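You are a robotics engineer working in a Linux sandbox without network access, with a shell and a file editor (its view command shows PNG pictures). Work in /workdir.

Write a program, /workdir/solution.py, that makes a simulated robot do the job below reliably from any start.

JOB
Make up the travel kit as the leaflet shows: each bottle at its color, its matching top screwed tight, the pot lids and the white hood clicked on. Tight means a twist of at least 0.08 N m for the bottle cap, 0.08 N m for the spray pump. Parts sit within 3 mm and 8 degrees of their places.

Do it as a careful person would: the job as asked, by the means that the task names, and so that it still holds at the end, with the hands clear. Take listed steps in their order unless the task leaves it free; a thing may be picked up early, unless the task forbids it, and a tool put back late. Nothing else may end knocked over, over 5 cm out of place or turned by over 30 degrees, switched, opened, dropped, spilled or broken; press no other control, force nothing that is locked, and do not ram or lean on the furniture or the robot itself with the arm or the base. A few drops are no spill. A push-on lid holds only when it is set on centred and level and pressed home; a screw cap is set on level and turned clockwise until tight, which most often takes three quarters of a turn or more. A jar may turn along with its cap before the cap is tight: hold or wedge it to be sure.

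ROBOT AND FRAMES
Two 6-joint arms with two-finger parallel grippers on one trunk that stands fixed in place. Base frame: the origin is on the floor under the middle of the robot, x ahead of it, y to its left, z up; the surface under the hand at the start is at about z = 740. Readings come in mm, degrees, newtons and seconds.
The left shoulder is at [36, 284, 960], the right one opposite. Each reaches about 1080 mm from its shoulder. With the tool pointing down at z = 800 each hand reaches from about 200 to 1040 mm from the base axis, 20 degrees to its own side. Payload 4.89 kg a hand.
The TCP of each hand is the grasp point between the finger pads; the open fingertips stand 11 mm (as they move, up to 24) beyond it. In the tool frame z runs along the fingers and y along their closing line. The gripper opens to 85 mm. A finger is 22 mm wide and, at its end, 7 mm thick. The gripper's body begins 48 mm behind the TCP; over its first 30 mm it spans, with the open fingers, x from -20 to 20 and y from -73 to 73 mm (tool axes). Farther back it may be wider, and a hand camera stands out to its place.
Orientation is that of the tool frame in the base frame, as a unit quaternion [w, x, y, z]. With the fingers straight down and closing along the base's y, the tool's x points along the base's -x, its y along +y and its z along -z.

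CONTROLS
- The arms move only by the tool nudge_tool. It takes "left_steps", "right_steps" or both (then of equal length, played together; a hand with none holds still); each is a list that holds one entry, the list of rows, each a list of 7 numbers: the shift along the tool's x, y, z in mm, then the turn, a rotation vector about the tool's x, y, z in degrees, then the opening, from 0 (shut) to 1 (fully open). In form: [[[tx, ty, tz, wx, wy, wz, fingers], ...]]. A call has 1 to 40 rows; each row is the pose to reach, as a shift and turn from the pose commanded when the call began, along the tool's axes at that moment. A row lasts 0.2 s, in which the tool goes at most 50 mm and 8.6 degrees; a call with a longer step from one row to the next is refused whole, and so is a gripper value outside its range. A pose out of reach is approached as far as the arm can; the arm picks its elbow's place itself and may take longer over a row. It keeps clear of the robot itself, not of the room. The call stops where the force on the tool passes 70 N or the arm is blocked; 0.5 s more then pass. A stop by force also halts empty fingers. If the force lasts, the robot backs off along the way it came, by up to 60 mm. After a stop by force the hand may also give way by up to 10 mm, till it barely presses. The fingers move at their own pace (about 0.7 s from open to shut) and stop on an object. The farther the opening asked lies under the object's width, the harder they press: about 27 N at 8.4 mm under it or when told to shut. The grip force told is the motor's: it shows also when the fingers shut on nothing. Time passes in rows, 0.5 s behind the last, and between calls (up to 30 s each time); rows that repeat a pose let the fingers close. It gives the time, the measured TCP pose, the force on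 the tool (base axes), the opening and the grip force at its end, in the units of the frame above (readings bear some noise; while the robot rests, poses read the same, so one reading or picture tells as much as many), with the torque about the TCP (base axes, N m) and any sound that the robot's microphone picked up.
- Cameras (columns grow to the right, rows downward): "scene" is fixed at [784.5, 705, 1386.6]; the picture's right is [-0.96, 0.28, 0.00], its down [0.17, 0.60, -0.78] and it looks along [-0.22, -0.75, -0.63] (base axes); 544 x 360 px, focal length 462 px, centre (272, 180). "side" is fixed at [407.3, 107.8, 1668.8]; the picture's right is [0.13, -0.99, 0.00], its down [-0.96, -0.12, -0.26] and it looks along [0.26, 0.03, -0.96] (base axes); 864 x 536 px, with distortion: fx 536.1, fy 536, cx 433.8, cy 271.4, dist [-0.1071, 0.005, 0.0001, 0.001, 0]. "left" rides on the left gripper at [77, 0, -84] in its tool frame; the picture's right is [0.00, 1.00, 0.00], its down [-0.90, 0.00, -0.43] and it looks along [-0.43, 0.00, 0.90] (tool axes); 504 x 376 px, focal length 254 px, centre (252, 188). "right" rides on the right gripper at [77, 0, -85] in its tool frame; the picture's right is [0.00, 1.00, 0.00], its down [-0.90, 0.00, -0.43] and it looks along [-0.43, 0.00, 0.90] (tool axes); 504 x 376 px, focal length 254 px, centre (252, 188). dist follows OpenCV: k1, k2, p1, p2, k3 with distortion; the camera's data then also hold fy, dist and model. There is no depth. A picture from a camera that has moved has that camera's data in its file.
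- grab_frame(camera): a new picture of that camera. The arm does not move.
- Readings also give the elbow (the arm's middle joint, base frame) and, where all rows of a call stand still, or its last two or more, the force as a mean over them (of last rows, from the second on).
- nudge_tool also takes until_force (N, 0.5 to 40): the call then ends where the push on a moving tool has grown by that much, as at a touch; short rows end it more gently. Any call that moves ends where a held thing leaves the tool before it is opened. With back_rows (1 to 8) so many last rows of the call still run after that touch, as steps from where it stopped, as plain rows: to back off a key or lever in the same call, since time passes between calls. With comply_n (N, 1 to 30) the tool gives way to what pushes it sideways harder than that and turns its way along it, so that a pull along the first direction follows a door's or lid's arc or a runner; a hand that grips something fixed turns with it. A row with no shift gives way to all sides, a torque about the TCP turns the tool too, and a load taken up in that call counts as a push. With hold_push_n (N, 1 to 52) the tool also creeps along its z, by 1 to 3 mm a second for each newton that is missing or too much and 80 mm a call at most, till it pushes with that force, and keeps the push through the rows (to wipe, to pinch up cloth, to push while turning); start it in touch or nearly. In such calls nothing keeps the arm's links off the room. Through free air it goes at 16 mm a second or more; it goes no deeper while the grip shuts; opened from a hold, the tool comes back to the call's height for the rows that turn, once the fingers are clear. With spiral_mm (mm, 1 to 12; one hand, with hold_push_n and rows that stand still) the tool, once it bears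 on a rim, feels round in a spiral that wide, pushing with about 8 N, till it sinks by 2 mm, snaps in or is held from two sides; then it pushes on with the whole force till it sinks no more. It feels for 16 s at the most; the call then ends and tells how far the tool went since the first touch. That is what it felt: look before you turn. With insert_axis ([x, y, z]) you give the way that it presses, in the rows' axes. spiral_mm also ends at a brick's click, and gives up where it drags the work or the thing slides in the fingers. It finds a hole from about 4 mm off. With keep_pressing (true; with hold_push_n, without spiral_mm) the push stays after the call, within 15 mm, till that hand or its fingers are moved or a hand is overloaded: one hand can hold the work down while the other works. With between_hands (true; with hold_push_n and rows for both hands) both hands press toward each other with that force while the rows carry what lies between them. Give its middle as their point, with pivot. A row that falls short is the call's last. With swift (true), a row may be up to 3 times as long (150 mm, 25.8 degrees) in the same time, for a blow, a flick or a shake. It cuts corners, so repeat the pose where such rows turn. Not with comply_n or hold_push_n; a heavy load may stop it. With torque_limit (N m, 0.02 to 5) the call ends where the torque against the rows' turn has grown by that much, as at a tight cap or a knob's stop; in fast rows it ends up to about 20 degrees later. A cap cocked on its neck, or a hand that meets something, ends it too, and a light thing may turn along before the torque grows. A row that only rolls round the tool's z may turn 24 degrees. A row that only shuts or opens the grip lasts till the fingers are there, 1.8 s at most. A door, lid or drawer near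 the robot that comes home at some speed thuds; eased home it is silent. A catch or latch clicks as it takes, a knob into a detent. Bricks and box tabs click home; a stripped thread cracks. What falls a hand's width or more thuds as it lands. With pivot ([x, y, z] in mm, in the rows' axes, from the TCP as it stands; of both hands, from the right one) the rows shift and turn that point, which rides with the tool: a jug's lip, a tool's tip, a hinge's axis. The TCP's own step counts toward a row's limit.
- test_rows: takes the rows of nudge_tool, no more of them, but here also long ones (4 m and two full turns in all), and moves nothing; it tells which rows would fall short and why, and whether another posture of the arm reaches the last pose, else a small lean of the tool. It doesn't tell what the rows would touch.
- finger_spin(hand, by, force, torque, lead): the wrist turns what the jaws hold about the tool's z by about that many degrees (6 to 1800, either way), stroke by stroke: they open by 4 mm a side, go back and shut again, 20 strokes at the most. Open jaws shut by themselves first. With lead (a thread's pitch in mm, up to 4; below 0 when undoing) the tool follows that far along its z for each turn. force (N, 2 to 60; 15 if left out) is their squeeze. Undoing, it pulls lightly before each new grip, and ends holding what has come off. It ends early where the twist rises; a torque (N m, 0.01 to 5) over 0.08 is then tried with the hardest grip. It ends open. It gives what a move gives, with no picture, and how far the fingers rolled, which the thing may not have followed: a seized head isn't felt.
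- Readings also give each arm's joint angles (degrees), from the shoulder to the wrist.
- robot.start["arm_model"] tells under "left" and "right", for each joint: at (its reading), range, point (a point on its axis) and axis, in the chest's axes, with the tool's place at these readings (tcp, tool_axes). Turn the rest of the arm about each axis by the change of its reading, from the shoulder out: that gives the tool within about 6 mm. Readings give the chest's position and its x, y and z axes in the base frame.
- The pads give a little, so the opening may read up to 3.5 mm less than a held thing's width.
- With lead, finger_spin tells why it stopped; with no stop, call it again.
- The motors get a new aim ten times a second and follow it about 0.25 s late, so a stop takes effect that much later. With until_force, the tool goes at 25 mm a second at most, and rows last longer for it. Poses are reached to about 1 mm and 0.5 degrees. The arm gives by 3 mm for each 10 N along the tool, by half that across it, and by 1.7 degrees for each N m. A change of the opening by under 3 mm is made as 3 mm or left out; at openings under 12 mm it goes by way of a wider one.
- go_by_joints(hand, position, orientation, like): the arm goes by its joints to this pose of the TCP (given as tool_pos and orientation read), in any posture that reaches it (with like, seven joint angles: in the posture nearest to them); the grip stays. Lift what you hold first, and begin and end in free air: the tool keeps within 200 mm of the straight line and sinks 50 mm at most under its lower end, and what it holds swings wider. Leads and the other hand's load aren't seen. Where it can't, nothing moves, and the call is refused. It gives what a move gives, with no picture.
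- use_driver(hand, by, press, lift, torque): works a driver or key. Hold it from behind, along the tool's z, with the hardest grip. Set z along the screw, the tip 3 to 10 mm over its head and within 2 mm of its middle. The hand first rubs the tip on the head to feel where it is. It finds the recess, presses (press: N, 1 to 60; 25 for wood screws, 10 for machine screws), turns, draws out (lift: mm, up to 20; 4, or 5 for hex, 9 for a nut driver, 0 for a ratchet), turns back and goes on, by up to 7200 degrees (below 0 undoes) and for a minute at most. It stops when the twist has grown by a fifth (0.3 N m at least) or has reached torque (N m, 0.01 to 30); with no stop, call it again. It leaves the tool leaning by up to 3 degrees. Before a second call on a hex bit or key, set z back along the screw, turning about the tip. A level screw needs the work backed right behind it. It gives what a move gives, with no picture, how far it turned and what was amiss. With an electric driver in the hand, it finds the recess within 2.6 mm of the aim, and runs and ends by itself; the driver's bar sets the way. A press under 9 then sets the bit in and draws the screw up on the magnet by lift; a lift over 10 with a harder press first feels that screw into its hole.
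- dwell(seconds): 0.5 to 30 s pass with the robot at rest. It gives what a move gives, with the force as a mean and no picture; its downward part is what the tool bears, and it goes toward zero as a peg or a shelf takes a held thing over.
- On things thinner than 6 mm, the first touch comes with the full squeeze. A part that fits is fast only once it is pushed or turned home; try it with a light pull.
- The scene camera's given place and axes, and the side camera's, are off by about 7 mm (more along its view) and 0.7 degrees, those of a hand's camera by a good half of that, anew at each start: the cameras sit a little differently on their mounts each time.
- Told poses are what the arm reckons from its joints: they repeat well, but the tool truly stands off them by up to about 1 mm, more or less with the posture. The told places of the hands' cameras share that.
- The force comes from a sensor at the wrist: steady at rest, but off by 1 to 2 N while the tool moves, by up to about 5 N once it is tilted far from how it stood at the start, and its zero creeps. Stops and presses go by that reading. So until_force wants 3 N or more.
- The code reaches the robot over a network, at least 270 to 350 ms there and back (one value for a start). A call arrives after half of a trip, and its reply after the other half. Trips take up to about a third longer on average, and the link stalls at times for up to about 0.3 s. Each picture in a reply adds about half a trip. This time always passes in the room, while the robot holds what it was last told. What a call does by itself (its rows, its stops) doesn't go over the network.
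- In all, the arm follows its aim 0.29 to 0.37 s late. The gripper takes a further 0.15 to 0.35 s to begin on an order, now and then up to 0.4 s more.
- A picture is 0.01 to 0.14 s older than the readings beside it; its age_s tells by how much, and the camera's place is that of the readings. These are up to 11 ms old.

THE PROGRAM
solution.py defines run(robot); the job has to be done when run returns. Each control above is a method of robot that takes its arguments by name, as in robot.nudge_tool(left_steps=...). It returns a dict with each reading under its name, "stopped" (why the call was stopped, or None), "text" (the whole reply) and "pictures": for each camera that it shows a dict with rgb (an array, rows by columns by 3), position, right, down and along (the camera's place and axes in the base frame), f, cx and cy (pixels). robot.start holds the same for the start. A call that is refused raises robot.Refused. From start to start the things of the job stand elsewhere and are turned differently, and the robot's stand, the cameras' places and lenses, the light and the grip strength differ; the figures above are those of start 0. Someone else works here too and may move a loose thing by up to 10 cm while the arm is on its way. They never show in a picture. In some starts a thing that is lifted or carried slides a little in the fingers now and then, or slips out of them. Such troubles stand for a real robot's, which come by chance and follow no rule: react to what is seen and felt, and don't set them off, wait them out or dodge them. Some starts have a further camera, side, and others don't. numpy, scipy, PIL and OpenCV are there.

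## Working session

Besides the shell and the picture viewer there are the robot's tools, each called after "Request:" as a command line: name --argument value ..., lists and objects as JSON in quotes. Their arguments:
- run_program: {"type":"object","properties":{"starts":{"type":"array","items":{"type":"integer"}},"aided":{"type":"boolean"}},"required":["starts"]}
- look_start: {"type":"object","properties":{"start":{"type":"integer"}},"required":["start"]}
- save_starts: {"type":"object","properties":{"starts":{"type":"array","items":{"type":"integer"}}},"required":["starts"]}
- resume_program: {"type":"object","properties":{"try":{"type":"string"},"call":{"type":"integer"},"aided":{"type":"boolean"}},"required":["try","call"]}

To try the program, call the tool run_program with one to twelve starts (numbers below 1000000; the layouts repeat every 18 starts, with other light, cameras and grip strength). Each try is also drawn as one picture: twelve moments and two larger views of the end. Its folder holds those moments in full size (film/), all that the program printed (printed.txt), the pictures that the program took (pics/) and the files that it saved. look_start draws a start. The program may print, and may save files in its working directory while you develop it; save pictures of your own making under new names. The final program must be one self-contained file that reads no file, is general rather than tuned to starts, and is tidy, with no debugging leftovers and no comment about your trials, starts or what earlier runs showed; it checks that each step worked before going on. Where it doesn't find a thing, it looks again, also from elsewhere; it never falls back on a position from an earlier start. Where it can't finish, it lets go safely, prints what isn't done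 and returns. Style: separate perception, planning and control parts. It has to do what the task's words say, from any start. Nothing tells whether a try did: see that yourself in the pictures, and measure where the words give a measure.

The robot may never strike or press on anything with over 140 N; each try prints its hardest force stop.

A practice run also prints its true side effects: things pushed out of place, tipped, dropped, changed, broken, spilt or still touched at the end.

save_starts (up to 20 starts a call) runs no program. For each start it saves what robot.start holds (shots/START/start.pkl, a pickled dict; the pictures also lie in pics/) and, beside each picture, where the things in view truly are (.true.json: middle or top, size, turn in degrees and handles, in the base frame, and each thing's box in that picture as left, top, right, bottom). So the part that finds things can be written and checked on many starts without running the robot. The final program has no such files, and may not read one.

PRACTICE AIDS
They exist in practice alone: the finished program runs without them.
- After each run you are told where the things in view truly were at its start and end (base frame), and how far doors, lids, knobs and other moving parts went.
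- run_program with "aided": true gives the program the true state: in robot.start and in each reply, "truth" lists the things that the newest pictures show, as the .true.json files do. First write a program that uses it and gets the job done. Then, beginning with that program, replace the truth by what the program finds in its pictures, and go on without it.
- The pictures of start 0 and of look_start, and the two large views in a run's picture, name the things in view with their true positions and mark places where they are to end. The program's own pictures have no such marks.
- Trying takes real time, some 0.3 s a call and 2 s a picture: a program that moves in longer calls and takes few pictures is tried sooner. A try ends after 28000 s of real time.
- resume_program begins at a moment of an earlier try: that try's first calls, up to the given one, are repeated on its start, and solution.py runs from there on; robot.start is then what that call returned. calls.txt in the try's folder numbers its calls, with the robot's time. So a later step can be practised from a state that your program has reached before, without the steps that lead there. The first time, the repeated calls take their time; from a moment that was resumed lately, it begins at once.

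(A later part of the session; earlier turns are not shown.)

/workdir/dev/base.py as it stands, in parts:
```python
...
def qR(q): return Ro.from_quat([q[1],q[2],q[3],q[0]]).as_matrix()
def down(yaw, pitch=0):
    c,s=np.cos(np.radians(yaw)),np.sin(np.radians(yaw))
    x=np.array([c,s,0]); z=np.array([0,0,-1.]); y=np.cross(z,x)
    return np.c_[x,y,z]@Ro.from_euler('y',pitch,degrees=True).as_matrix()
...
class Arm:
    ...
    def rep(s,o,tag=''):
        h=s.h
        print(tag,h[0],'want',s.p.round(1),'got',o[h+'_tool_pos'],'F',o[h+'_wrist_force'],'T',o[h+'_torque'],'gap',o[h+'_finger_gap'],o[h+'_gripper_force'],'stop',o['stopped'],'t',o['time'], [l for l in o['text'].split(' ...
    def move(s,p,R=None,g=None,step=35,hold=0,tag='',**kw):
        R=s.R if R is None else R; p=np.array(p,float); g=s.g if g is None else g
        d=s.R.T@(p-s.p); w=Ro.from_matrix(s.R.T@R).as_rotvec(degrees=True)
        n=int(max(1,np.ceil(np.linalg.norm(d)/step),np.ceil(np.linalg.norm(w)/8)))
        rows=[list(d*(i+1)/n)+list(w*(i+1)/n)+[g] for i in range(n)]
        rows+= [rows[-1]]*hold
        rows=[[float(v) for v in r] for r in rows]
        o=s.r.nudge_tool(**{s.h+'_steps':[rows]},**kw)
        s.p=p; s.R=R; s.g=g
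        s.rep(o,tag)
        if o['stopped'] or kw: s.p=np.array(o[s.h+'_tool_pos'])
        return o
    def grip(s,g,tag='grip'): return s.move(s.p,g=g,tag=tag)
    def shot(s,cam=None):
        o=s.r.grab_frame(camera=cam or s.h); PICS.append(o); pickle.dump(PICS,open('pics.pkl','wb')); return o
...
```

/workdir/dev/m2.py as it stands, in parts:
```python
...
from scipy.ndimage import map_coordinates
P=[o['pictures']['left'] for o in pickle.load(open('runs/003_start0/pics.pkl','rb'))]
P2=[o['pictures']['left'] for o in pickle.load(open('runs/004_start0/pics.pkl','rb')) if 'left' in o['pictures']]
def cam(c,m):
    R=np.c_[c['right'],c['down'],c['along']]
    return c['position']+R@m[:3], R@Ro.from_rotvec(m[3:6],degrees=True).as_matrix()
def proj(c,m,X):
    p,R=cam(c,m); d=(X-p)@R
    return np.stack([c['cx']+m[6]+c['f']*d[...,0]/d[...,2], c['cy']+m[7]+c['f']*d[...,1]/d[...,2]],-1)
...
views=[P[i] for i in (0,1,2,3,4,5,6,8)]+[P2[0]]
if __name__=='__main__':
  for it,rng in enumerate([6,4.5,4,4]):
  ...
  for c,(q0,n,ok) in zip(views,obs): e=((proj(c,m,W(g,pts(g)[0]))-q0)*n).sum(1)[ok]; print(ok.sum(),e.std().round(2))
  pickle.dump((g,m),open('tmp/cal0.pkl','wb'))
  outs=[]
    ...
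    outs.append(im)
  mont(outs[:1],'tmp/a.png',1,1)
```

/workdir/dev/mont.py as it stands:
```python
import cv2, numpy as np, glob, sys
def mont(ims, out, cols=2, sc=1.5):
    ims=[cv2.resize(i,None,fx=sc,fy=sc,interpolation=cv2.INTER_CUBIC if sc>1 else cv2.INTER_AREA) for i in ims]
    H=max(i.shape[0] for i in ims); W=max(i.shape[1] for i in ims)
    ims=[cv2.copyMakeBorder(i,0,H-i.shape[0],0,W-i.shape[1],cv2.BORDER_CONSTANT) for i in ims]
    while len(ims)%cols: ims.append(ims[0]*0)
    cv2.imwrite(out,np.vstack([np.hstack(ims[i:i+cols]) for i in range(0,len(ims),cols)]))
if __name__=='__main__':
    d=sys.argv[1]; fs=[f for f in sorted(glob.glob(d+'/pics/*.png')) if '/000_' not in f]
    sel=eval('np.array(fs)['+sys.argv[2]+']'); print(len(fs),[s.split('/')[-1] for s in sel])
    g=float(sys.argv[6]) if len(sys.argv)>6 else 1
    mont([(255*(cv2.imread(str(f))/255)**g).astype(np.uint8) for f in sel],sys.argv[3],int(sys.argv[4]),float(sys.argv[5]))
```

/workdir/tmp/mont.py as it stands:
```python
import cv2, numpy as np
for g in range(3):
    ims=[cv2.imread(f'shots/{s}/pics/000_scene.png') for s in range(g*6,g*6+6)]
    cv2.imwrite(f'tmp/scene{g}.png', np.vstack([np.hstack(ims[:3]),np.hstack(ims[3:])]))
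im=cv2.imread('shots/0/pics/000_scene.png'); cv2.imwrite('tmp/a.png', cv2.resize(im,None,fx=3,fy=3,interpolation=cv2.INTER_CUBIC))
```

```bash
cd /workdir; d=$(ls -d runs/* | tail -1); grep -v '^right_\|^chest' $d/printed.txt | cut -c1-420; python3 dev/mont.py $d : tmp/m0.png 3 1.05
```

```text
 r want [ 450. -400. 1100.] got [450.0, -400.2, 1100.2] F [0.0, 0.2, -0.4] T [-0.03, 0.0, 0.01] gap 85.0 0.0 stop None t 2.6 []
 l want [789.  64. 880.] got [788.6, 63.6, 879.5] F [0.0, 0.0, -1.1] T [-0.01, -0.01, 0.02] gap 51.1 0.1 stop None t 5.7 []
 l want [789.  64. 805.] got [789.3, 63.8, 804.6] F [-0.2, 0.7, 0.2] T [-0.11, -0.03, 0.01] gap 51.1 0.1 stop None t 7.4 []
grip l want [789.  64. 805.] got [789.3, 63.7, 805.0] F [-0.1, 0.7, 0.4] T [-0.11, -0.01, 0.01] gap 33.9 27.0 stop None t 9.6 []
 l want [789.  64. 850.] got [788.9, 63.9, 850.3] F [0.0, -0.3, -1.2] T [0.05, 0.0, -0.01] gap 33.9 26.7 stop None t 10.9 []
 l want [664.2 -62.5 890. ] got [664.3, -62.6, 890.0] F [0.0, -0.2, -0.4] T [0.01, 0.02, 0.01] gap 33.9 26.6 stop None t 13.8 []
 l want [664.2 -62.5 840. ] got [664.4, -62.5, 839.8] F [0.4, -0.8, 0.2] T [0.11, 0.05, 0.01] gap 33.9 26.8 stop None t 15.1 []
INSERT l want [664.2 -62.5 800. ] got [664.9, -62.3, 811.0] F [0.5, -0.5, 0.6] T [0.06, 0.02, 0.01] gap 33.9 26.5 stop stopped in row 8 (left hand): the force on the tool changed by as much as was asked; the commanded pose now lies on the row's line, as far along as the tool got t 17.5 ["stopped in row 8 (left hand): the force on the tool changed by as much as was asked; the commanded pose now lies on the row's line,
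grip l want [664.9 -62.3 811. ] got [664.8, -62.2, 810.9] F [0.2, -0.2, -0.1] T [0.02, 0.03, 0.01] gap 44.1 0.2 stop None t 19.2 []
 l want [664.2 -62.5 890. ] got [663.8, -62.8, 889.7] F [-0.7, -0.8, -0.3] T [0.12, -0.1, -0.01] gap 44.1 0.0 stop None t 20.7 []
 l want [717. 163. 880.] got [716.3, 163.1, 880.4] F [-0.5, -0.1, 0.6] T [0.03, -0.1, 0.01] gap 50.8 0.0 stop None t 23.1 []
 l want [717. 163. 805.] got [716.7, 163.2, 804.3] F [0.6, -0.9, 0.6] T [0.13, 0.09, 0.01] gap 50.8 0.0 stop None t 24.8 []
grip l want [717. 163. 805.] got [716.6, 163.2, 804.3] F [0.8, -1.1, 0.6] T [0.16, 0.12, 0.01] gap 33.9 26.6 stop None t 26.9 []
 l want [717. 163. 850.] got [716.8, 163.2, 850.1] F [0.3, -0.6, -0.6] T [0.09, 0.02, -0.01] gap 33.9 27.0 stop None t 28.3 []
 l want [702.4 -24.3 890. ] got [702.0, -23.9, 889.2] F [0.1, -0.1, -0.6] T [0.02, 0.03, 0.02] gap 33.9 26.6 stop None t 31.3 []
 l want [702.4 -24.3 840. ] got [702.0, -24.7, 840.5] F [0.3, -0.5, 0.7] T [0.09, 0.05, 0.02] gap 33.9 27.4 stop None t 32.6 []
INSERT l want [702.4 -24.3 800. ] got [702.0, -24.5, 810.3] F [0.5, -0.6, 0.7] T [0.07, 0.04, 0.02] gap 33.9 27.1 stop stopped in row 8 (left hand): the force on the tool changed by as much as was asked; the commanded pose now lies on the row's line, as far along as the tool got t 35.1 ["stopped in row 8 (left hand): the force on the tool changed by as much as was asked; the commanded pose now lies on the row's line,
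grip l want [702.  -24.5 810.3] got [702.0, -24.5, 810.3] F [0.7, -0.6, 0.2] T [0.09, 0.08, 0.02] gap 44.1 0.1 stop None t 36.8 []
 l want [702.4 -24.3 890. ] got [701.7, -24.4, 890.3] F [0.0, 0.1, -0.3] T [-0.01, -0.01, -0.01] gap 44.1 0.1 stop None t 38.3 []
 l want [862. 121. 880.] got [861.5, 121.3, 880.6] F [0.6, -0.6, 0.0] T [0.07, 0.07, 0.0] gap 50.8 0.0 stop None t 40.7 []
 l want [862. 121. 805.] got [862.1, 121.3, 804.6] F [0.8, -0.3, 0.4] T [0.04, 0.11, 0.0] gap 50.8 0.2 stop None t 42.4 []
grip l want [862. 121. 805.] got [862.0, 121.3, 804.8] F [0.9, -0.4, 0.6] T [0.06, 0.14, 0.01] gap 33.9 26.6 stop None t 44.7 []
 l want [862. 121. 850.] got [861.9, 121.0, 850.2] F [0.6, -1.0, -1.0] T [0.15, 0.08, 0.0] gap 33.9 26.9 stop None t 46.0 []
 l want [740.6  13.9 890. ] got [740.1, 14.3, 890.1] F [0.1, -0.2, -0.4] T [0.04, 0.03, 0.0] gap 33.9 27.1 stop None t 48.8 []
 l want [740.6  13.9 840. ] got [740.1, 14.3, 840.0] F [0.5, -0.1, 0.1] T [0.01, 0.06, 0.01] gap 33.9 27.0 stop None t 50.1 []
INSERT l want [740.6  13.9 800. ] got [741.0, 14.1, 811.4] F [-0.2, -0.3, 1.7] T [-0.03, -0.01, 0.03] gap 33.9 26.7 stop stopped in row 8 (left hand): the force on the tool changed by as much as was asked; the commanded pose now lies on the row's line, as far along as the tool got t 52.6 ["stopped in row 8 (left hand): the force on the tool changed by as much as was asked; the commanded pose now lies on the row's lin
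grip l want [741.   14.1 811.4] got [740.9, 14.2, 811.4] F [-0.1, 0.2, 0.3] T [-0.04, -0.03, 0.02] gap 44.1 0.1 stop None t 53.9 []
 l want [740.6  13.9 890. ] got [739.9, 13.5, 889.6] F [0.0, -0.9, 0.0] T [0.13, 0.0, 0.0] gap 44.1 0.0 stop None t 55.4 []
 l want [575. -83. 890.] got [574.3, -83.2, 889.7] F [-0.4, -0.1, -0.4] T [0.02, -0.04, 0.02] gap 44.1 0.1 stop None t 58.7 []
 l want [575. -83. 766.] got [574.5, -83.2, 765.5] F [0.5, -0.5, 0.3] T [0.07, 0.06, 0.01] gap 44.1 0.1 stop None t 61.1 []
grip l want [575. -83. 766.] got [574.6, -83.0, 765.3] F [0.3, -0.5, 0.2] T [0.07, 0.04, 0.02] gap 25.9 26.6 stop None t 63.5 []
 l want [575. -83. 890.] got [574.6, -83.0, 889.8] F [0.7, -0.3, -0.3] T [0.04, 0.09, -0.02] gap 25.9 26.7 stop None t 65.2 []
 l want [702.4 -24.3 890. ] got [701.7, -24.1, 889.7] F [-0.2, -0.3, 0.1] T [0.04, -0.03, 0.0] gap 25.9 27.0 stop None t 67.8 []
 l want [702.4 -24.3 855. ] got [702.0, -24.6, 854.9] F [0.2, -0.1, -0.3] T [0.0, 0.02, 0.02] gap 25.9 26.8 stop None t 69.3 []
SET l want [702.4 -24.3 825. ] got [702.1, -24.4, 842.5] F [-0.4, 0.2, 1.6] T [0.0, 0.0, 0.02] gap 25.9 26.9 stop stopped in row 6 (left hand): the force on the tool changed by as much as was asked; the commanded pose now lies on the row's line, as far along as the tool got t 71.4 ["stopped in row 6 (left hand): the force on the tool changed by as much as was asked; the commanded pose now lies on the row's line, as f
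SPIN l want [702.1 -24.4 842.5] got [701.8, -24.5, 837.6] F [0.4, -0.2, -0.4] T [0.03, 0.06, 0.01] gap 39.5 0.0 stop the twist at the wrist rose to the torque asked for t 131.2 ['fingers rolled: 672.0', 'strokes: 7', 'stopped: the twist at the wrist rose to the torque asked for']
time: 131.2
left_tool_pos: [701.8, -24.5, 837.6]
left_orientation: [0.001, 0.383, 0.924, 0.001]
left_wrist_force: [0.4, -0.2, -0.4]
left_mean force: [0.3, -0.35, -0.26]
left_torque: [0.03, 0.06, 0.01]
left_finger_gap: 39.5
left_gripper_force: 0.0
left_joint angles: [24.9, 47.6, 0.0, 67.6, 115.3, 90.1, -20.1]
left_elbow: [342.1, 282.0, 1245.9]
fingers rolled: 672.0
strokes: 7
stopped: the twist at the wrist rose to the torque asked for
 l want [702.4 -24.3 890. ] got [702.8, -24.7, 890.3] F [0.2, -0.5, 0.0] T [0.06, 0.03, -0.01] gap 39.5 0.0 stop None t 133.0 []
 l want [ 622. -139.  890.] got [622.1, -139.6, 889.8] F [-0.2, -0.1, -0.3] T [0.02, -0.02, 0.02] gap 42.3 0.0 stop None t 135.4 []
 l want [ 622. -139.  766.] got [621.8, -138.8, 776.6] F [0.6, 1.2, 0.2] T [-0.07, 0.06, -0.01] gap 42.3 0.0 stop stopped in row 7 (left hand): the force on the tool passed its limit at 70 N (the readings are from after the stop); the commanded pose is now the measured one t 137.8 ['stops so far: 1, the hardest at 70 N', 'stopped in row 7 (left hand): the force on the tool passed its limit at 70 N (the readings are f
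grip l want [ 621.8 -138.8  776.6] got [621.4, -139.3, 776.9] F [-0.1, 0.2, -0.4] T [-0.02, -0.01, 0.01] gap 26.9 27.0 stop None t 140.1 ['stops so far: 1, the hardest at 70 N']
 l want [ 622. -139.  890.] got [622.0, -139.3, 889.7] F [-0.2, 0.1, 0.0] T [-0.01, -0.04, 0.0] gap 26.9 26.7 stop None t 141.8 ['stops so far: 1, the hardest at 70 N']
 l want [740.6  13.9 890. ] got [740.7, 13.1, 890.1] F [0.0, 0.0, 0.4] T [0.0, -0.02, 0.01] gap 25.9 27.1 stop None t 144.9 ['stops so far: 1, the hardest at 70 N']
 l want [740.6  13.9 855. ] got [740.9, 13.2, 855.4] F [-0.3, 0.5, 2.4] T [0.03, 0.14, 0.03] gap 25.9 26.8 stop None t 146.7 ['stops so far: 1, the hardest at 70 N']
SET l want [740.6  13.9 825. ] got [740.9, 13.4, 855.5] F [0.1, 0.6, 1.7] T [-0.05, 0.05, 0.03] gap 25.9 27.3 stop stopped in row 3 (left hand): the force on the tool changed by as much as was asked; the commanded pose now lies on the row's line, as far along as the tool got t 148.0 ['stops so far: 1, the hardest at 70 N', "stopped in row 3 (left hand): the force on the tool changed by as much as was asked; the comma
SPIN l want [740.9  13.4 855.5] got [740.6, 13.3, 850.9] F [1.1, -0.5, -0.2] T [0.06, 0.15, 0.01] gap 39.2 0.1 stop the twist at the wrist rose to the torque asked for t 208.5 ['stops so far: 1, the hardest at 70 N', 'fingers rolled: 672.0', 'strokes: 7', 'stopped: the twist at the wrist rose to the torque asked for']
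time: 208.5
left_tool_pos: [740.6, 13.3, 850.9]
left_orientation: [-0.006, 0.388, 0.921, -0.003]
left_wrist_force: [1.1, -0.5, -0.2]
left_mean force: [1.01, -0.41, -0.34]
left_torque: [0.06, 0.15, 0.01]
left_finger_gap: 39.2
left_gripper_force: 0.1
left_joint angles: [21.0, 48.9, 0.0, 62.9, 111.0, 89.7, -24.7]
left_elbow: [356.1, 298.9, 1239.1]
stops so far: 1, the hardest at 70 N
fingers rolled: 672.0
strokes: 7
stopped: the twist at the wrist rose to the torque asked for
 l want [740.6  13.9 890. ] got [740.5, 13.7, 890.2] F [1.2, 0.1, 0.3] T [-0.02, 0.17, 0.01] gap 39.2 0.0 stop None t 210.3 ['stops so far: 1, the hardest at 70 N']
13 ['008_left.png', '021_left.png', '034_left.png', '047_left.png', '049_left.png', '053_left.png', '056_left.png', '058_left.png', '064_left.png', '066_left.png', '070_left.png', '073_left.png', '075_left.png']
```

View /workdir/tmp/m0.png

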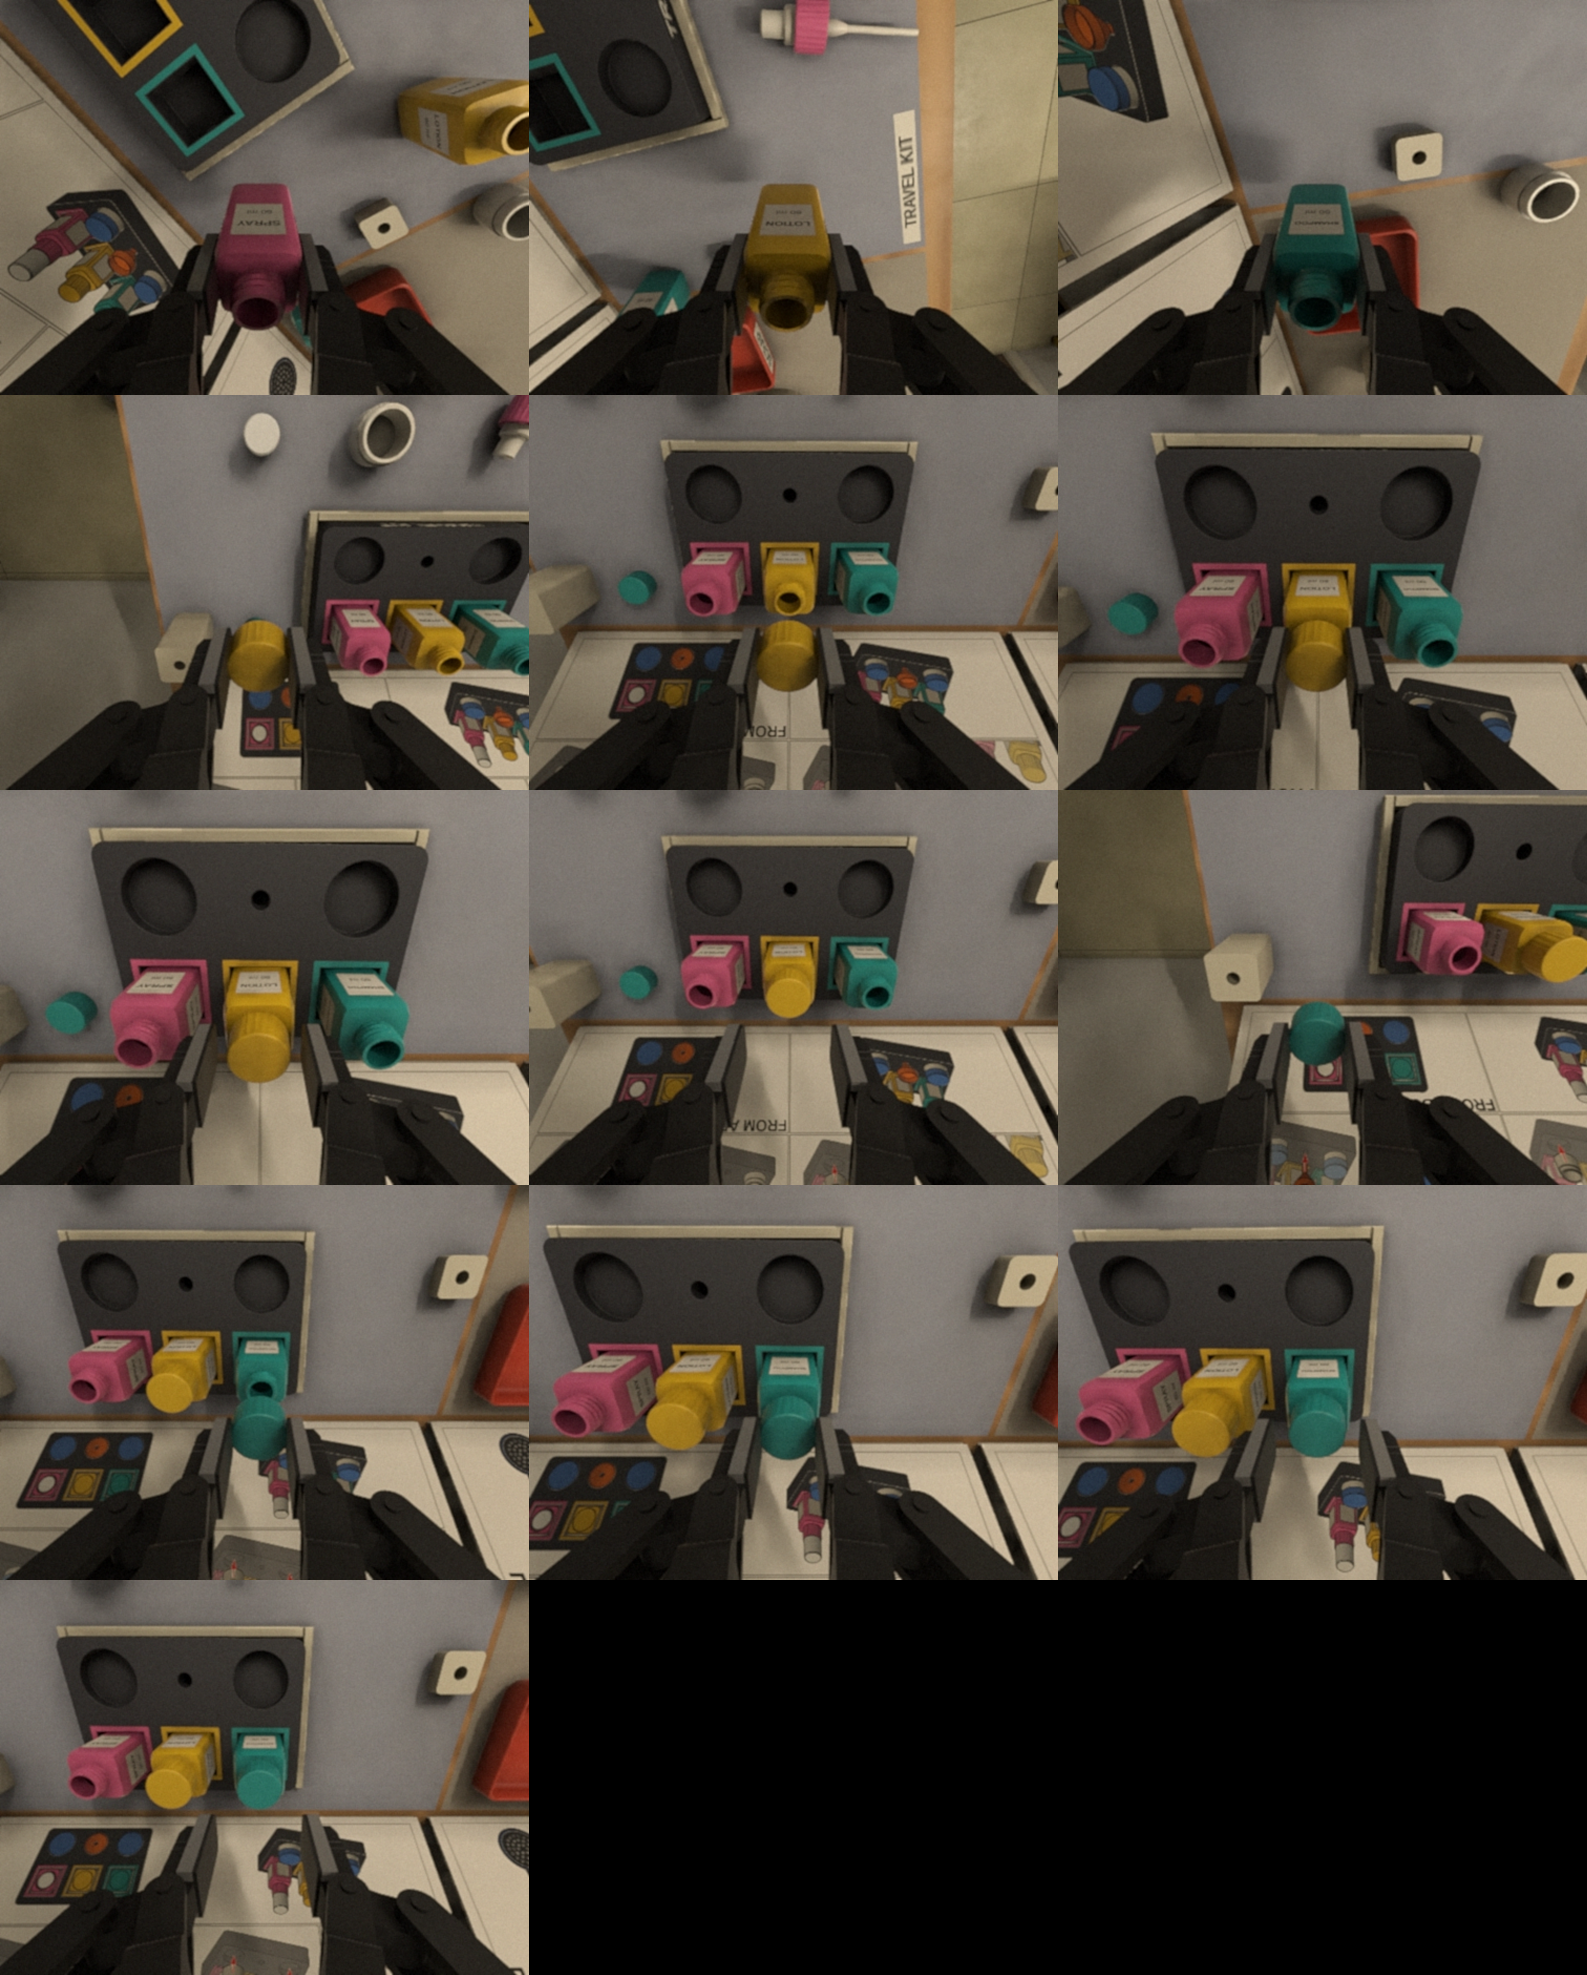

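```bash
cd /workdir; cat > dev/m3.py <<'E'
import sys; sys.path.insert(0,'dev')
from m2 import *
g,m=pickle.load(open('tmp/cal0.pkl','rb'))
P5=[o['pictures']['left'] for o in pickle.load(open('runs/005_start0/pics.pkl','rb'))]
def grid(c,o,ex,ey,xr,yr,s=8,step=5):
    a,b=np.meshgrid(np.arange(*xr,1/s),np.arange(*yr,1/s))
    q=proj(c,m,o+a[...,None]*ex+b[...,None]*ey).astype(np.float32)
    im=cv2.remap(c['rgb'][...,::-1].copy(),q[...,0],q[...,1],cv2.INTER_CUBIC); im=(255*(im/255)**.8).astype(np.uint8); ov=im.copy()
    for k in range(xr[0],xr[1],step):
        cv2.line(ov,(int((k-xr[0])*s),0),(int((k-xr[0])*s),9999),(0,255,0) if k else (0,0,255),1); cv2.putText(im,str(k),(int((k-xr[0])*s),12),0,.35,(0,0,255))
    for k in range(yr[0],yr[1],step):
        cv2.line(ov,(0,int((k-yr[0])*s)),(9999,int((k-yr[0])*s)),(0,255,0) if k else (0,0,255),1); cv2.putText(im,str(k),(0,int((k-yr[0])*s)),0,.35,(0,0,255))
    return (im*.7+ov*.3).astype(np.uint8)
if __name__=='__main__':
    a=np.radians(-61); d=np.array([np.cos(a),np.sin(a),0]); n=np.array([-d[1],d[0],0]); z=np.array([0,0,1.])
    o1=grid(P[9],np.array([619,137,753.3]),n,d,(-25,25),(-50,50))
    def side(c,p,xr,yr):
        p=np.array(p,float); w=cam(c,m)[0]-p; w[2]=0; w/=np.linalg.norm(w)
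        return grid(c,p,np.cross(z,w),-z,xr,yr)
    o2=side(P2[2],[544,120,740],(-25,25),(-70,10))
    o3=side(P2[5],[717,163,740],(-25,25),(-90,10))
    o4=side(P2[4],[567,43,740],(-25,25),(-50,20))
    mont([o1,o2,o3,o4],'tmp/a.png',4,1)
E
python3 dev/m3.py
```

```text
(no output)
```

View /workdir/tmp/a.png

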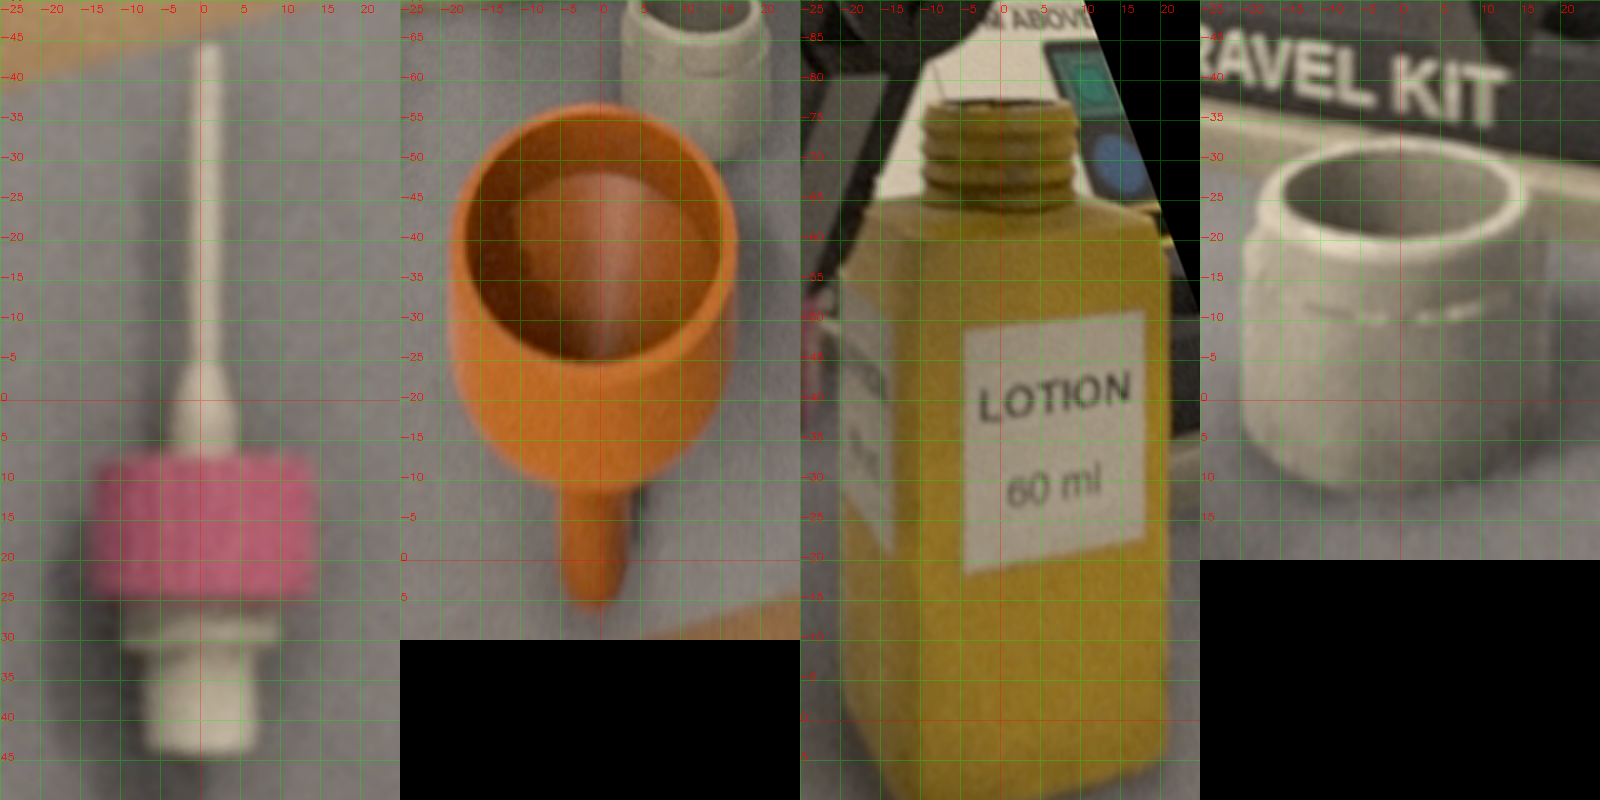

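```bash
cd /workdir; python3 - <<'E'
s=open('dev/base.py').read()
a=s.index("        print(tag,h[0]"); b=s.index("    def move")
s=s[:a]+"""        ex=[l[:90] for l in o['text'].split('\\n') if not l.startswith(('left','right','chest','time','stops so far'))]
        if tag or ex or np.linalg.norm(s.p-o[h+'_tool_pos'])>2: print(tag,h[0],'want',s.p.round(1),'got',o[h+'_tool_pos'],'F',o[h+'_wrist_force'],'Tz',o[h+'_torque'][2],'gap',o[h+'_finger_gap'],'t',o['time'],ex)
"""+s[b:]
s=s.replace("    def grip(","""    def sync(s,o):
        s.p=np.array(o[s.h+'_tool_pos']); s.R=qR(o[s.h+'_orientation']); s.g=o[s.h+'_finger_gap']/85
    def grip(""")
open('dev/base.py','w').write(s)
E
cat > dev/e4.py <<'E'
ROW=np.array([702.2,-24.1,740.])
def run(robot):
    L=Arm(robot,'left')
    a=np.radians(-61); d=np.array([np.cos(a),np.sin(a),0])
    c=np.array([619.4,137.3,753.3])+18*d
    L.move(c+z*170,down(215),g=.45)
    L.move(c+z*170,down(299,-20))
    R=L.R; L.move(c-R[:,2]*17+z*50); L.shot(); L.move(c-R[:,2]*17,until_force=8,step=5,tag='down'); L.grip(0); L.move(c+z*170); L.shot()
    t=ROW-u*54
    R=down(-45,70)
    o=L.move(t-v*60+z*190,R); print(o['left_joint angles'])
    L.move(t+z*(84+54+10)-R[:,2]*17); L.shot(); L.shot('scene')
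    L.move(t+z*80-R[:,2]*17,until_force=4,step=5,tag='PUMP'); L.shot()
    L.grip(.45); L.shot()
    L.move(L.p-R[:,2]*50+z*10); L.shot()
    L.move(t+z*190-v*60); L.move(t+z*190-v*60,down(-45)); L.move(t+z*190,down(225));L.move(t+z*160,down(135)); L.shot()
    L.move(t+z*102,until_force=8,step=5,tag='regrasp'); L.grip(0)
    L.move(t+z*95,until_force=4,step=2,tag='press')
    o=robot.finger_spin(hand='left',by=900,force=20,torque=.14,lead=3); L.rep(o,'SPIN'); L.sync(o); L.shot()
    L.move(t+z*170,down(135)); L.shot()
    h=np.array([508,-16,740.])
    L.move(h+z*170); L.move(h+z*60); L.shot(); L.move(h+z*32,until_force=8,step=5); L.grip(0); L.move(h+z*190); L.move(t+z*190); L.shot()
    L.move(t+z*150); L.move(t+z*110,until_force=4,step=3,tag='hood touch'); L.shot()
    for f in (10,15,20,25):
        o=L.move(L.p,hold=9,hold_push_n=f,tag='push%d'%f)
    L.grip(.42); L.shot(); L.move(t+z*190); L.shot()
    for (x,y),k in [((567,43),-1),((773,253),1)]:
        h=np.array([x,y,740.]); t=ROW+u*54*k-v*56
        L.move(h+z*160,g=.6); L.move(h+z*70); L.move(h+z*37,until_force=8,step=5); L.grip(0); L.move(h+z*160); L.move(t+z*160); L.shot()
        L.move(t+z*72); L.move(t+z*40,until_force=5,step=3,tag='POT'); L.shot(); L.grip(.55); L.move(t+z*160)
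    for (x,y),k in [((499,70),-1),((425,-3),1)]:
        h=np.array([x,y,740.]); t=ROW+u*54*k-v*56
        L.move(h+z*160,g=.62); L.move(h+z*50); L.move(h+z*25,until_force=8,step=5); L.grip(0); L.move(h+z*160); L.move(t+z*160); L.shot()
        L.move(t+z*80); L.move(t+z*50,until_force=4,step=3,tag='LID'); L.shot()
        for f in (10,15,20,25):
            o=L.move(L.p,hold=9,hold_push_n=f,tag='push%d'%f)
        L.grip(.6); L.move(t+z*160)
    h=np.array([544,120,740.]); t=ROW-v*56
    L.move(h+z*160,g=.6); L.move(h+z*90); L.move(h+z*58,until_force=8,step=5); L.grip(0); L.move(h+z*160); L.move(t+z*160); L.shot()
    L.move(t+z*92); L.move(t+z*55,until_force=4,step=3,tag='FUNNEL'); L.shot(); L.grip(.48); L.move(t+z*160); L.shot()
    L.move(t+z*100-v*80,down(135,-35)); L.shot()
E
cat dev/base.py dev/e4.py > solution.py; tail -1 runs/005_start0/calls.txt
```

```text
59 210.6 s grab_frame
```

Request:
resume_program --try "runs/005_start0" --call 59

```text
start 0: the program ran to its end; ended at 483 s after 120 calls; force stops 1, the hardest at 70 N; side effects: none; picture: runs/006_start0/film.png
truly, at the start (base frame, mm): square shampoo bottle middle [862.0, 121.0, 779.0], turned 35.0 degrees; square lotion bottle middle [717.0, 163.0, 779.0], turned -59.0 degrees; square spray bottle middle [789.0, 64.0, 779.0], turned -79.0 degrees; little pot middle [773.0, 253.0, 753.0], turned -65.0 degrees; little pot middle [567.0, 43.0, 753.0], turned -25.0 degrees; little funnel middle [544.0, 120.0, 762.0], turned -131.0 degrees; bottle cap middle [622.0, -139.0, 748.0], turned -104.0 degrees; bottle cap middle [575.0, -83.0, 748.0], turned -58.0 degrees; spray pump middle [619.0, 137.0, 753.0], turned -151.0 degrees; pump hood middle [508.0, -16.0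, 752.0], turned -100.0 degrees; pot lid middle [499.0, 70.0, 746.0], turned 73.0 degrees; pot lid middle [425.0, -3.0, 746.0], turned 73.0 degrees; travel kit leaflet middle [823.0, -145.0, 873.0], turned -135.0 degrees; kit caddy middle [684.0, -6.0, 754.0], turned -135.0 degrees
truly, at the end (base frame, mm): square shampoo bottle middle [740.0, 14.0, 785.0], turned 44.0 degrees; square lotion bottle middle [702.0, -24.0, 785.0], turned -43.0 degrees; square spray bottle middle [665.0, -63.0, 785.0], turned -45.0 degrees; little pot middle [701.0, 53.0, 771.0], turned -60.0 degrees; little pot middle [624.0, -23.0, 771.0], turned -24.0 degrees; little funnel middle [663.0, 15.0, 775.0], turned -130.0 degrees; bottle cap middle [740.0, 14.0, 821.0], turned -89.0 degrees; bottle cap middle [702.0, -24.0, 821.0], turned -57.0 degrees; spray pump middle [665.0, -63.0, 804.0], turned 151.0 degrees; pump hood middle [665.0, -63.0, 842.0], turned -95.0 degrees; pot lid middle [624.0, -23.0, 784.0], turned 79.0 degrees; pot lid middle [701.0, 53.0, 784.0], turned 79.0 degrees; kit caddy middle [684.0, -7.0, 754.0], turned -135.0 degrees; travel kit leaflet middle [823.0, -145.0, 873.0], turned -135.0 degrees; scrap tray middle [912.0, 194.0, 753.0], turned -135.0 degrees; filter cap middle [983.0, 307.0, 884.0], turned -70.0 degrees
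4.6] Tz 0.02 gap 39.5 t 416.2 []
push20 l want [624.8 -23.6 803.7] got [624.9, -23.7, 799.3] F [-1.1, 0.6, 18.8] Tz 0.02 gap 39.2 t 419.1 ['heard: snap']
push25 l want [624.9 -23.7 799.3] got [625.3, -24.0, 791.2] F [0.9, -2.0, 19.3] Tz 0.02 gap 38.8 t 422.1 []
grip l want [625.3 -24.  791.2] got [625.1, -23.8, 791.6] F [0.0, -0.5, 0.7] Tz 0.02 gap 51.1 t 424.4 []
 l want [624.4 -22.7 900. ] got [622.9, -21.7, 891.6] F [0.1, -0.4, -0.2] Tz 0.0 gap 51.1 t 426.2 []
 l want [425.  -3. 900.] got [423.4, -0.7, 891.1] F [0.7, -0.3, 0.3] Tz 0.01 gap 51.1 t 428.3 []
 l want [425.  -3. 790.] got [424.1, -1.5, 781.0] F [-0.2, -0.6, 0.4] Tz 0.02 gap 51.1 t 430.1 []
 l want [425.  -3. 765.] got [424.3, -1.2, 761.1] F [-0.3, -0.3, 1.8] Tz 0.03 gap 51.1 t 432.1 ['stopped in row 5 (left hand): the force on the tool changed by as much as was asked; the c']
grip l want [424.3  -1.2 761.1] got [424.0, -1.8, 762.9] F [-0.6, 0.6, 6.5] Tz -0.01 gap 39.5 t 434.9 []
LID l want [700.8  53.7 790. ] got [700.7, 53.3, 807.0] F [-0.2, -0.1, 0.7] Tz 0.02 gap 39.2 t 443.6 ['stopped in row 7 (left hand): the force on the tool changed by as much as was asked; the c']
push10 l want [700.7  53.3 807. ] got [700.6, 53.2, 801.9] F [-0.2, 0.6, 9.2] Tz 0.02 gap 39.2 t 447.0 []
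push15 l want [700.6  53.2 801.9] got [700.7, 53.3, 801.1] F [-1.5, 0.7, 15.1] Tz 0.02 gap 39.2 t 449.9 []
push20 l want [700.7  53.3 801.1] got [700.7, 53.4, 799.9] F [-5.0, 4.5, 20.3] Tz 0.02 gap 39.2 t 452.9 ['heard: snap']
push25 l want [700.7  53.4 799.9] got [702.0, 52.6, 790.8] F [-1.8, 1.1, 19.4] Tz 0.02 gap 38.8 t 455.8 []
grip l want [702.   52.6 790.8] got [701.8, 52.7, 790.0] F [-0.2, -1.1, 0.6] Tz 0.02 gap 51.1 t 457.7 []
 l want [700.8  53.7 900. ] got [699.2, 54.5, 890.5] F [0.4, -0.3, 0.4] Tz -0.01 gap 51.1 t 459.5 []
 l want [544. 120. 900.] got [542.5, 121.0, 890.0] F [0.6, -1.2, -0.4] Tz 0.0 gap 51.1 t 461.4 []
 l want [544. 120. 830.] got [542.6, 120.3, 820.2] F [0.4, 0.1, 0.4] Tz 0.02 gap 51.1 t 462.7 []
 l want [544. 120. 798.] got [542.9, 120.3, 788.6] F [0.2, -0.5, 0.7] Tz 0.02 gap 51.1 t 465.0 []
grip l want [542.9 120.3 788.6] got [542.9, 120.3, 788.8] F [0.3, -0.7, 0.6] Tz 0.02 gap 34.6 t 467.2 []
FUNNEL l want [662.6  15.5 795. ] got [662.1, 15.5, 801.7] F [0.1, -0.9, 1.8] Tz 0.02 gap 34.6 t 475.9 ['stopped in row 13 (left hand): the force on the tool changed by as much as was asked; the ']
grip l want [662.1  15.5 801.7] got [662.1, 15.6, 801.7] F [0.1, -0.8, 1.0] Tz 0.02 gap 40.9 t 478.1 []
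```

```bash
cd /workdir; d=$(ls -d runs/* | tail -1); cut -c1-250 $d/printed.txt | head -24; python3 dev/mont.py $d :12 tmp/m0.png 4 .8;  python3 dev/mont.py $d 12: tmp/m1.png 4 .8
```

```text
down l want [630.9 116.5 769.3] got [631.0, 115.9, 768.3] F [0.5, -1.1, 2.4] Tz 0.04 gap 39.2 t 221.9 []
grip l want [631.  115.9 768.3] got [630.9, 116.0, 768.2] F [0.5, -0.9, 2.0] Tz 0.05 gap 25.9 t 223.4 []
[18.9, 40.8, 0.0, 116.2, 224.9, 65.8, 170.7]
PUMP l want [652.7 -51.  825.8] got [652.8, -50.8, 838.6] F [-0.8, -1.3, -4.3] Tz 0.13 gap 25.9 t 234.9 ['stopped in row 14 (left hand): the force on the tool changed by as much as was asked; the ']
grip l want [652.8 -50.8 838.6] got [652.8, -50.8, 838.6] F [-0.8, -1.3, -4.3] Tz 0.16 gap 38.5 t 236.9 []
regrasp l want [664.  -62.3 842. ] got [664.5, -61.7, 841.3] F [-0.2, 0.0, 0.8] Tz 0.01 gap 38.5 t 253.6 []
grip l want [664.5 -61.7 841.3] got [664.5, -61.7, 841.5] F [-0.2, 0.0, 0.8] Tz 0.01 gap 25.9 t 255.1 []
press l want [664.  -62.3 835. ] got [664.0, -62.4, 841.7] F [0.7, -0.5, 1.3] Tz 0.02 gap 25.9 t 256.7 ['stopped in row 4 (left hand): the force on the tool changed by as much as was asked; the c']
SPIN l want [664.  -62.4 841.7] got [664.3, -61.7, 836.7] F [0.0, -1.0, -0.1] Tz 0.01 gap 39.9 t 316.6 ['fingers rolled: 725.0', 'strokes: 7', 'stopped: the twist at the wrist rose to the torque asked for']
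grip l want [507.9 -16.1 772.4] got [508.2, -16.1, 771.7] F [0.4, -0.9, 0.4] Tz 0.02 gap 24.1 t 327.6 []
hood touch l want [664.  -62.3 850. ] got [663.8, -62.4, 865.2] F [0.1, -0.8, 1.0] Tz 0.01 gap 24.1 t 336.4 ['stopped in row 11 (left hand): the force on the tool changed by as much as was asked; the ']
push10 l want [663.8 -62.4 865.2] got [663.9, -62.6, 862.0] F [-0.4, 0.0, 8.5] Tz 0.01 gap 24.1 t 339.8 []
push15 l want [663.9 -62.6 862. ] got [664.4, -62.8, 861.7] F [-0.8, 0.2, 14.6] Tz 0.01 gap 24.1 t 342.8 []
push20 l want [664.4 -62.8 861.7] got [664.9, -63.0, 860.0] F [-2.6, 1.2, 20.4] Tz 0.01 gap 24.1 t 345.7 ['heard: snap']
push25 l want [664.9 -63.  860. ] got [665.2, -63.0, 852.9] F [-1.8, 0.8, 26.1] Tz -0.03 gap 23.4 t 348.6 []
grip l want [665.2 -63.  852.9] got [665.6, -63.2, 852.4] F [0.5, 0.3, -0.3] Tz 0.02 gap 35.7 t 350.6 []
 l want [664.  -62.3 930. ] got [662.8, -61.2, 916.0] F [1.2, -1.0, 0.5] Tz -0.01 gap 35.7 t 352.6 []
 l want [567.  43. 900.] got [565.8, 43.6, 886.5] F [0.3, -0.8, 0.5] Tz 0.01 gap 50.8 t 355.1 []
 l want [567.  43. 810.] got [565.6, 43.6, 796.5] F [0.2, 0.0, 1.2] Tz 0.02 gap 50.8 t 356.6 []
 l want [567.  43. 777.] got [566.0, 43.7, 763.7] F [0.3, 0.1, 0.7] Tz 0.02 gap 50.8 t 358.9 []
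grip l want [566.   43.7 763.7] got [566.1, 43.7, 763.8] F [0.5, -0.1, 0.4] Tz 0.01 gap 37.1 t 361.1 []
POT l want [624.4 -22.7 780. ] got [624.3, -22.6, 791.1] F [0.6, -0.2, 1.5] Tz 0.02 gap 37.1 t 369.0 ['stopped in row 10 (left hand): the force on the tool changed by as much as was asked; the ']
grip l want [624.3 -22.6 791.1] got [624.2, -22.6, 791.1] F [0.5, -0.1, 0.5] Tz 0.03 gap 46.5 t 371.0 []
grip l want [773.2 252.9 776.2] got [773.2, 252.9, 776.2] F [0.0, -0.8, -0.3] Tz 0.02 gap 37.1 t 381.1 []
28 ['076_left.png', '080_left.png', '085_left.png', '088_left.png', '089_scene.png', '091_left.png', '093_left.png', '095_left.png', '101_left.png', '107_left.png', '109_left.png', '112_left.png']
28 ['117_left.png', '121_left.png', '127_left.png', '130_left.png', '137_left.png', '140_left.png', '150_left.png', '153_left.png', '163_left.png', '166_left.png', '181_left.png', '184_left.png', '198_left.png', '201_left.png', '204_left.png', '206_left.png']
```

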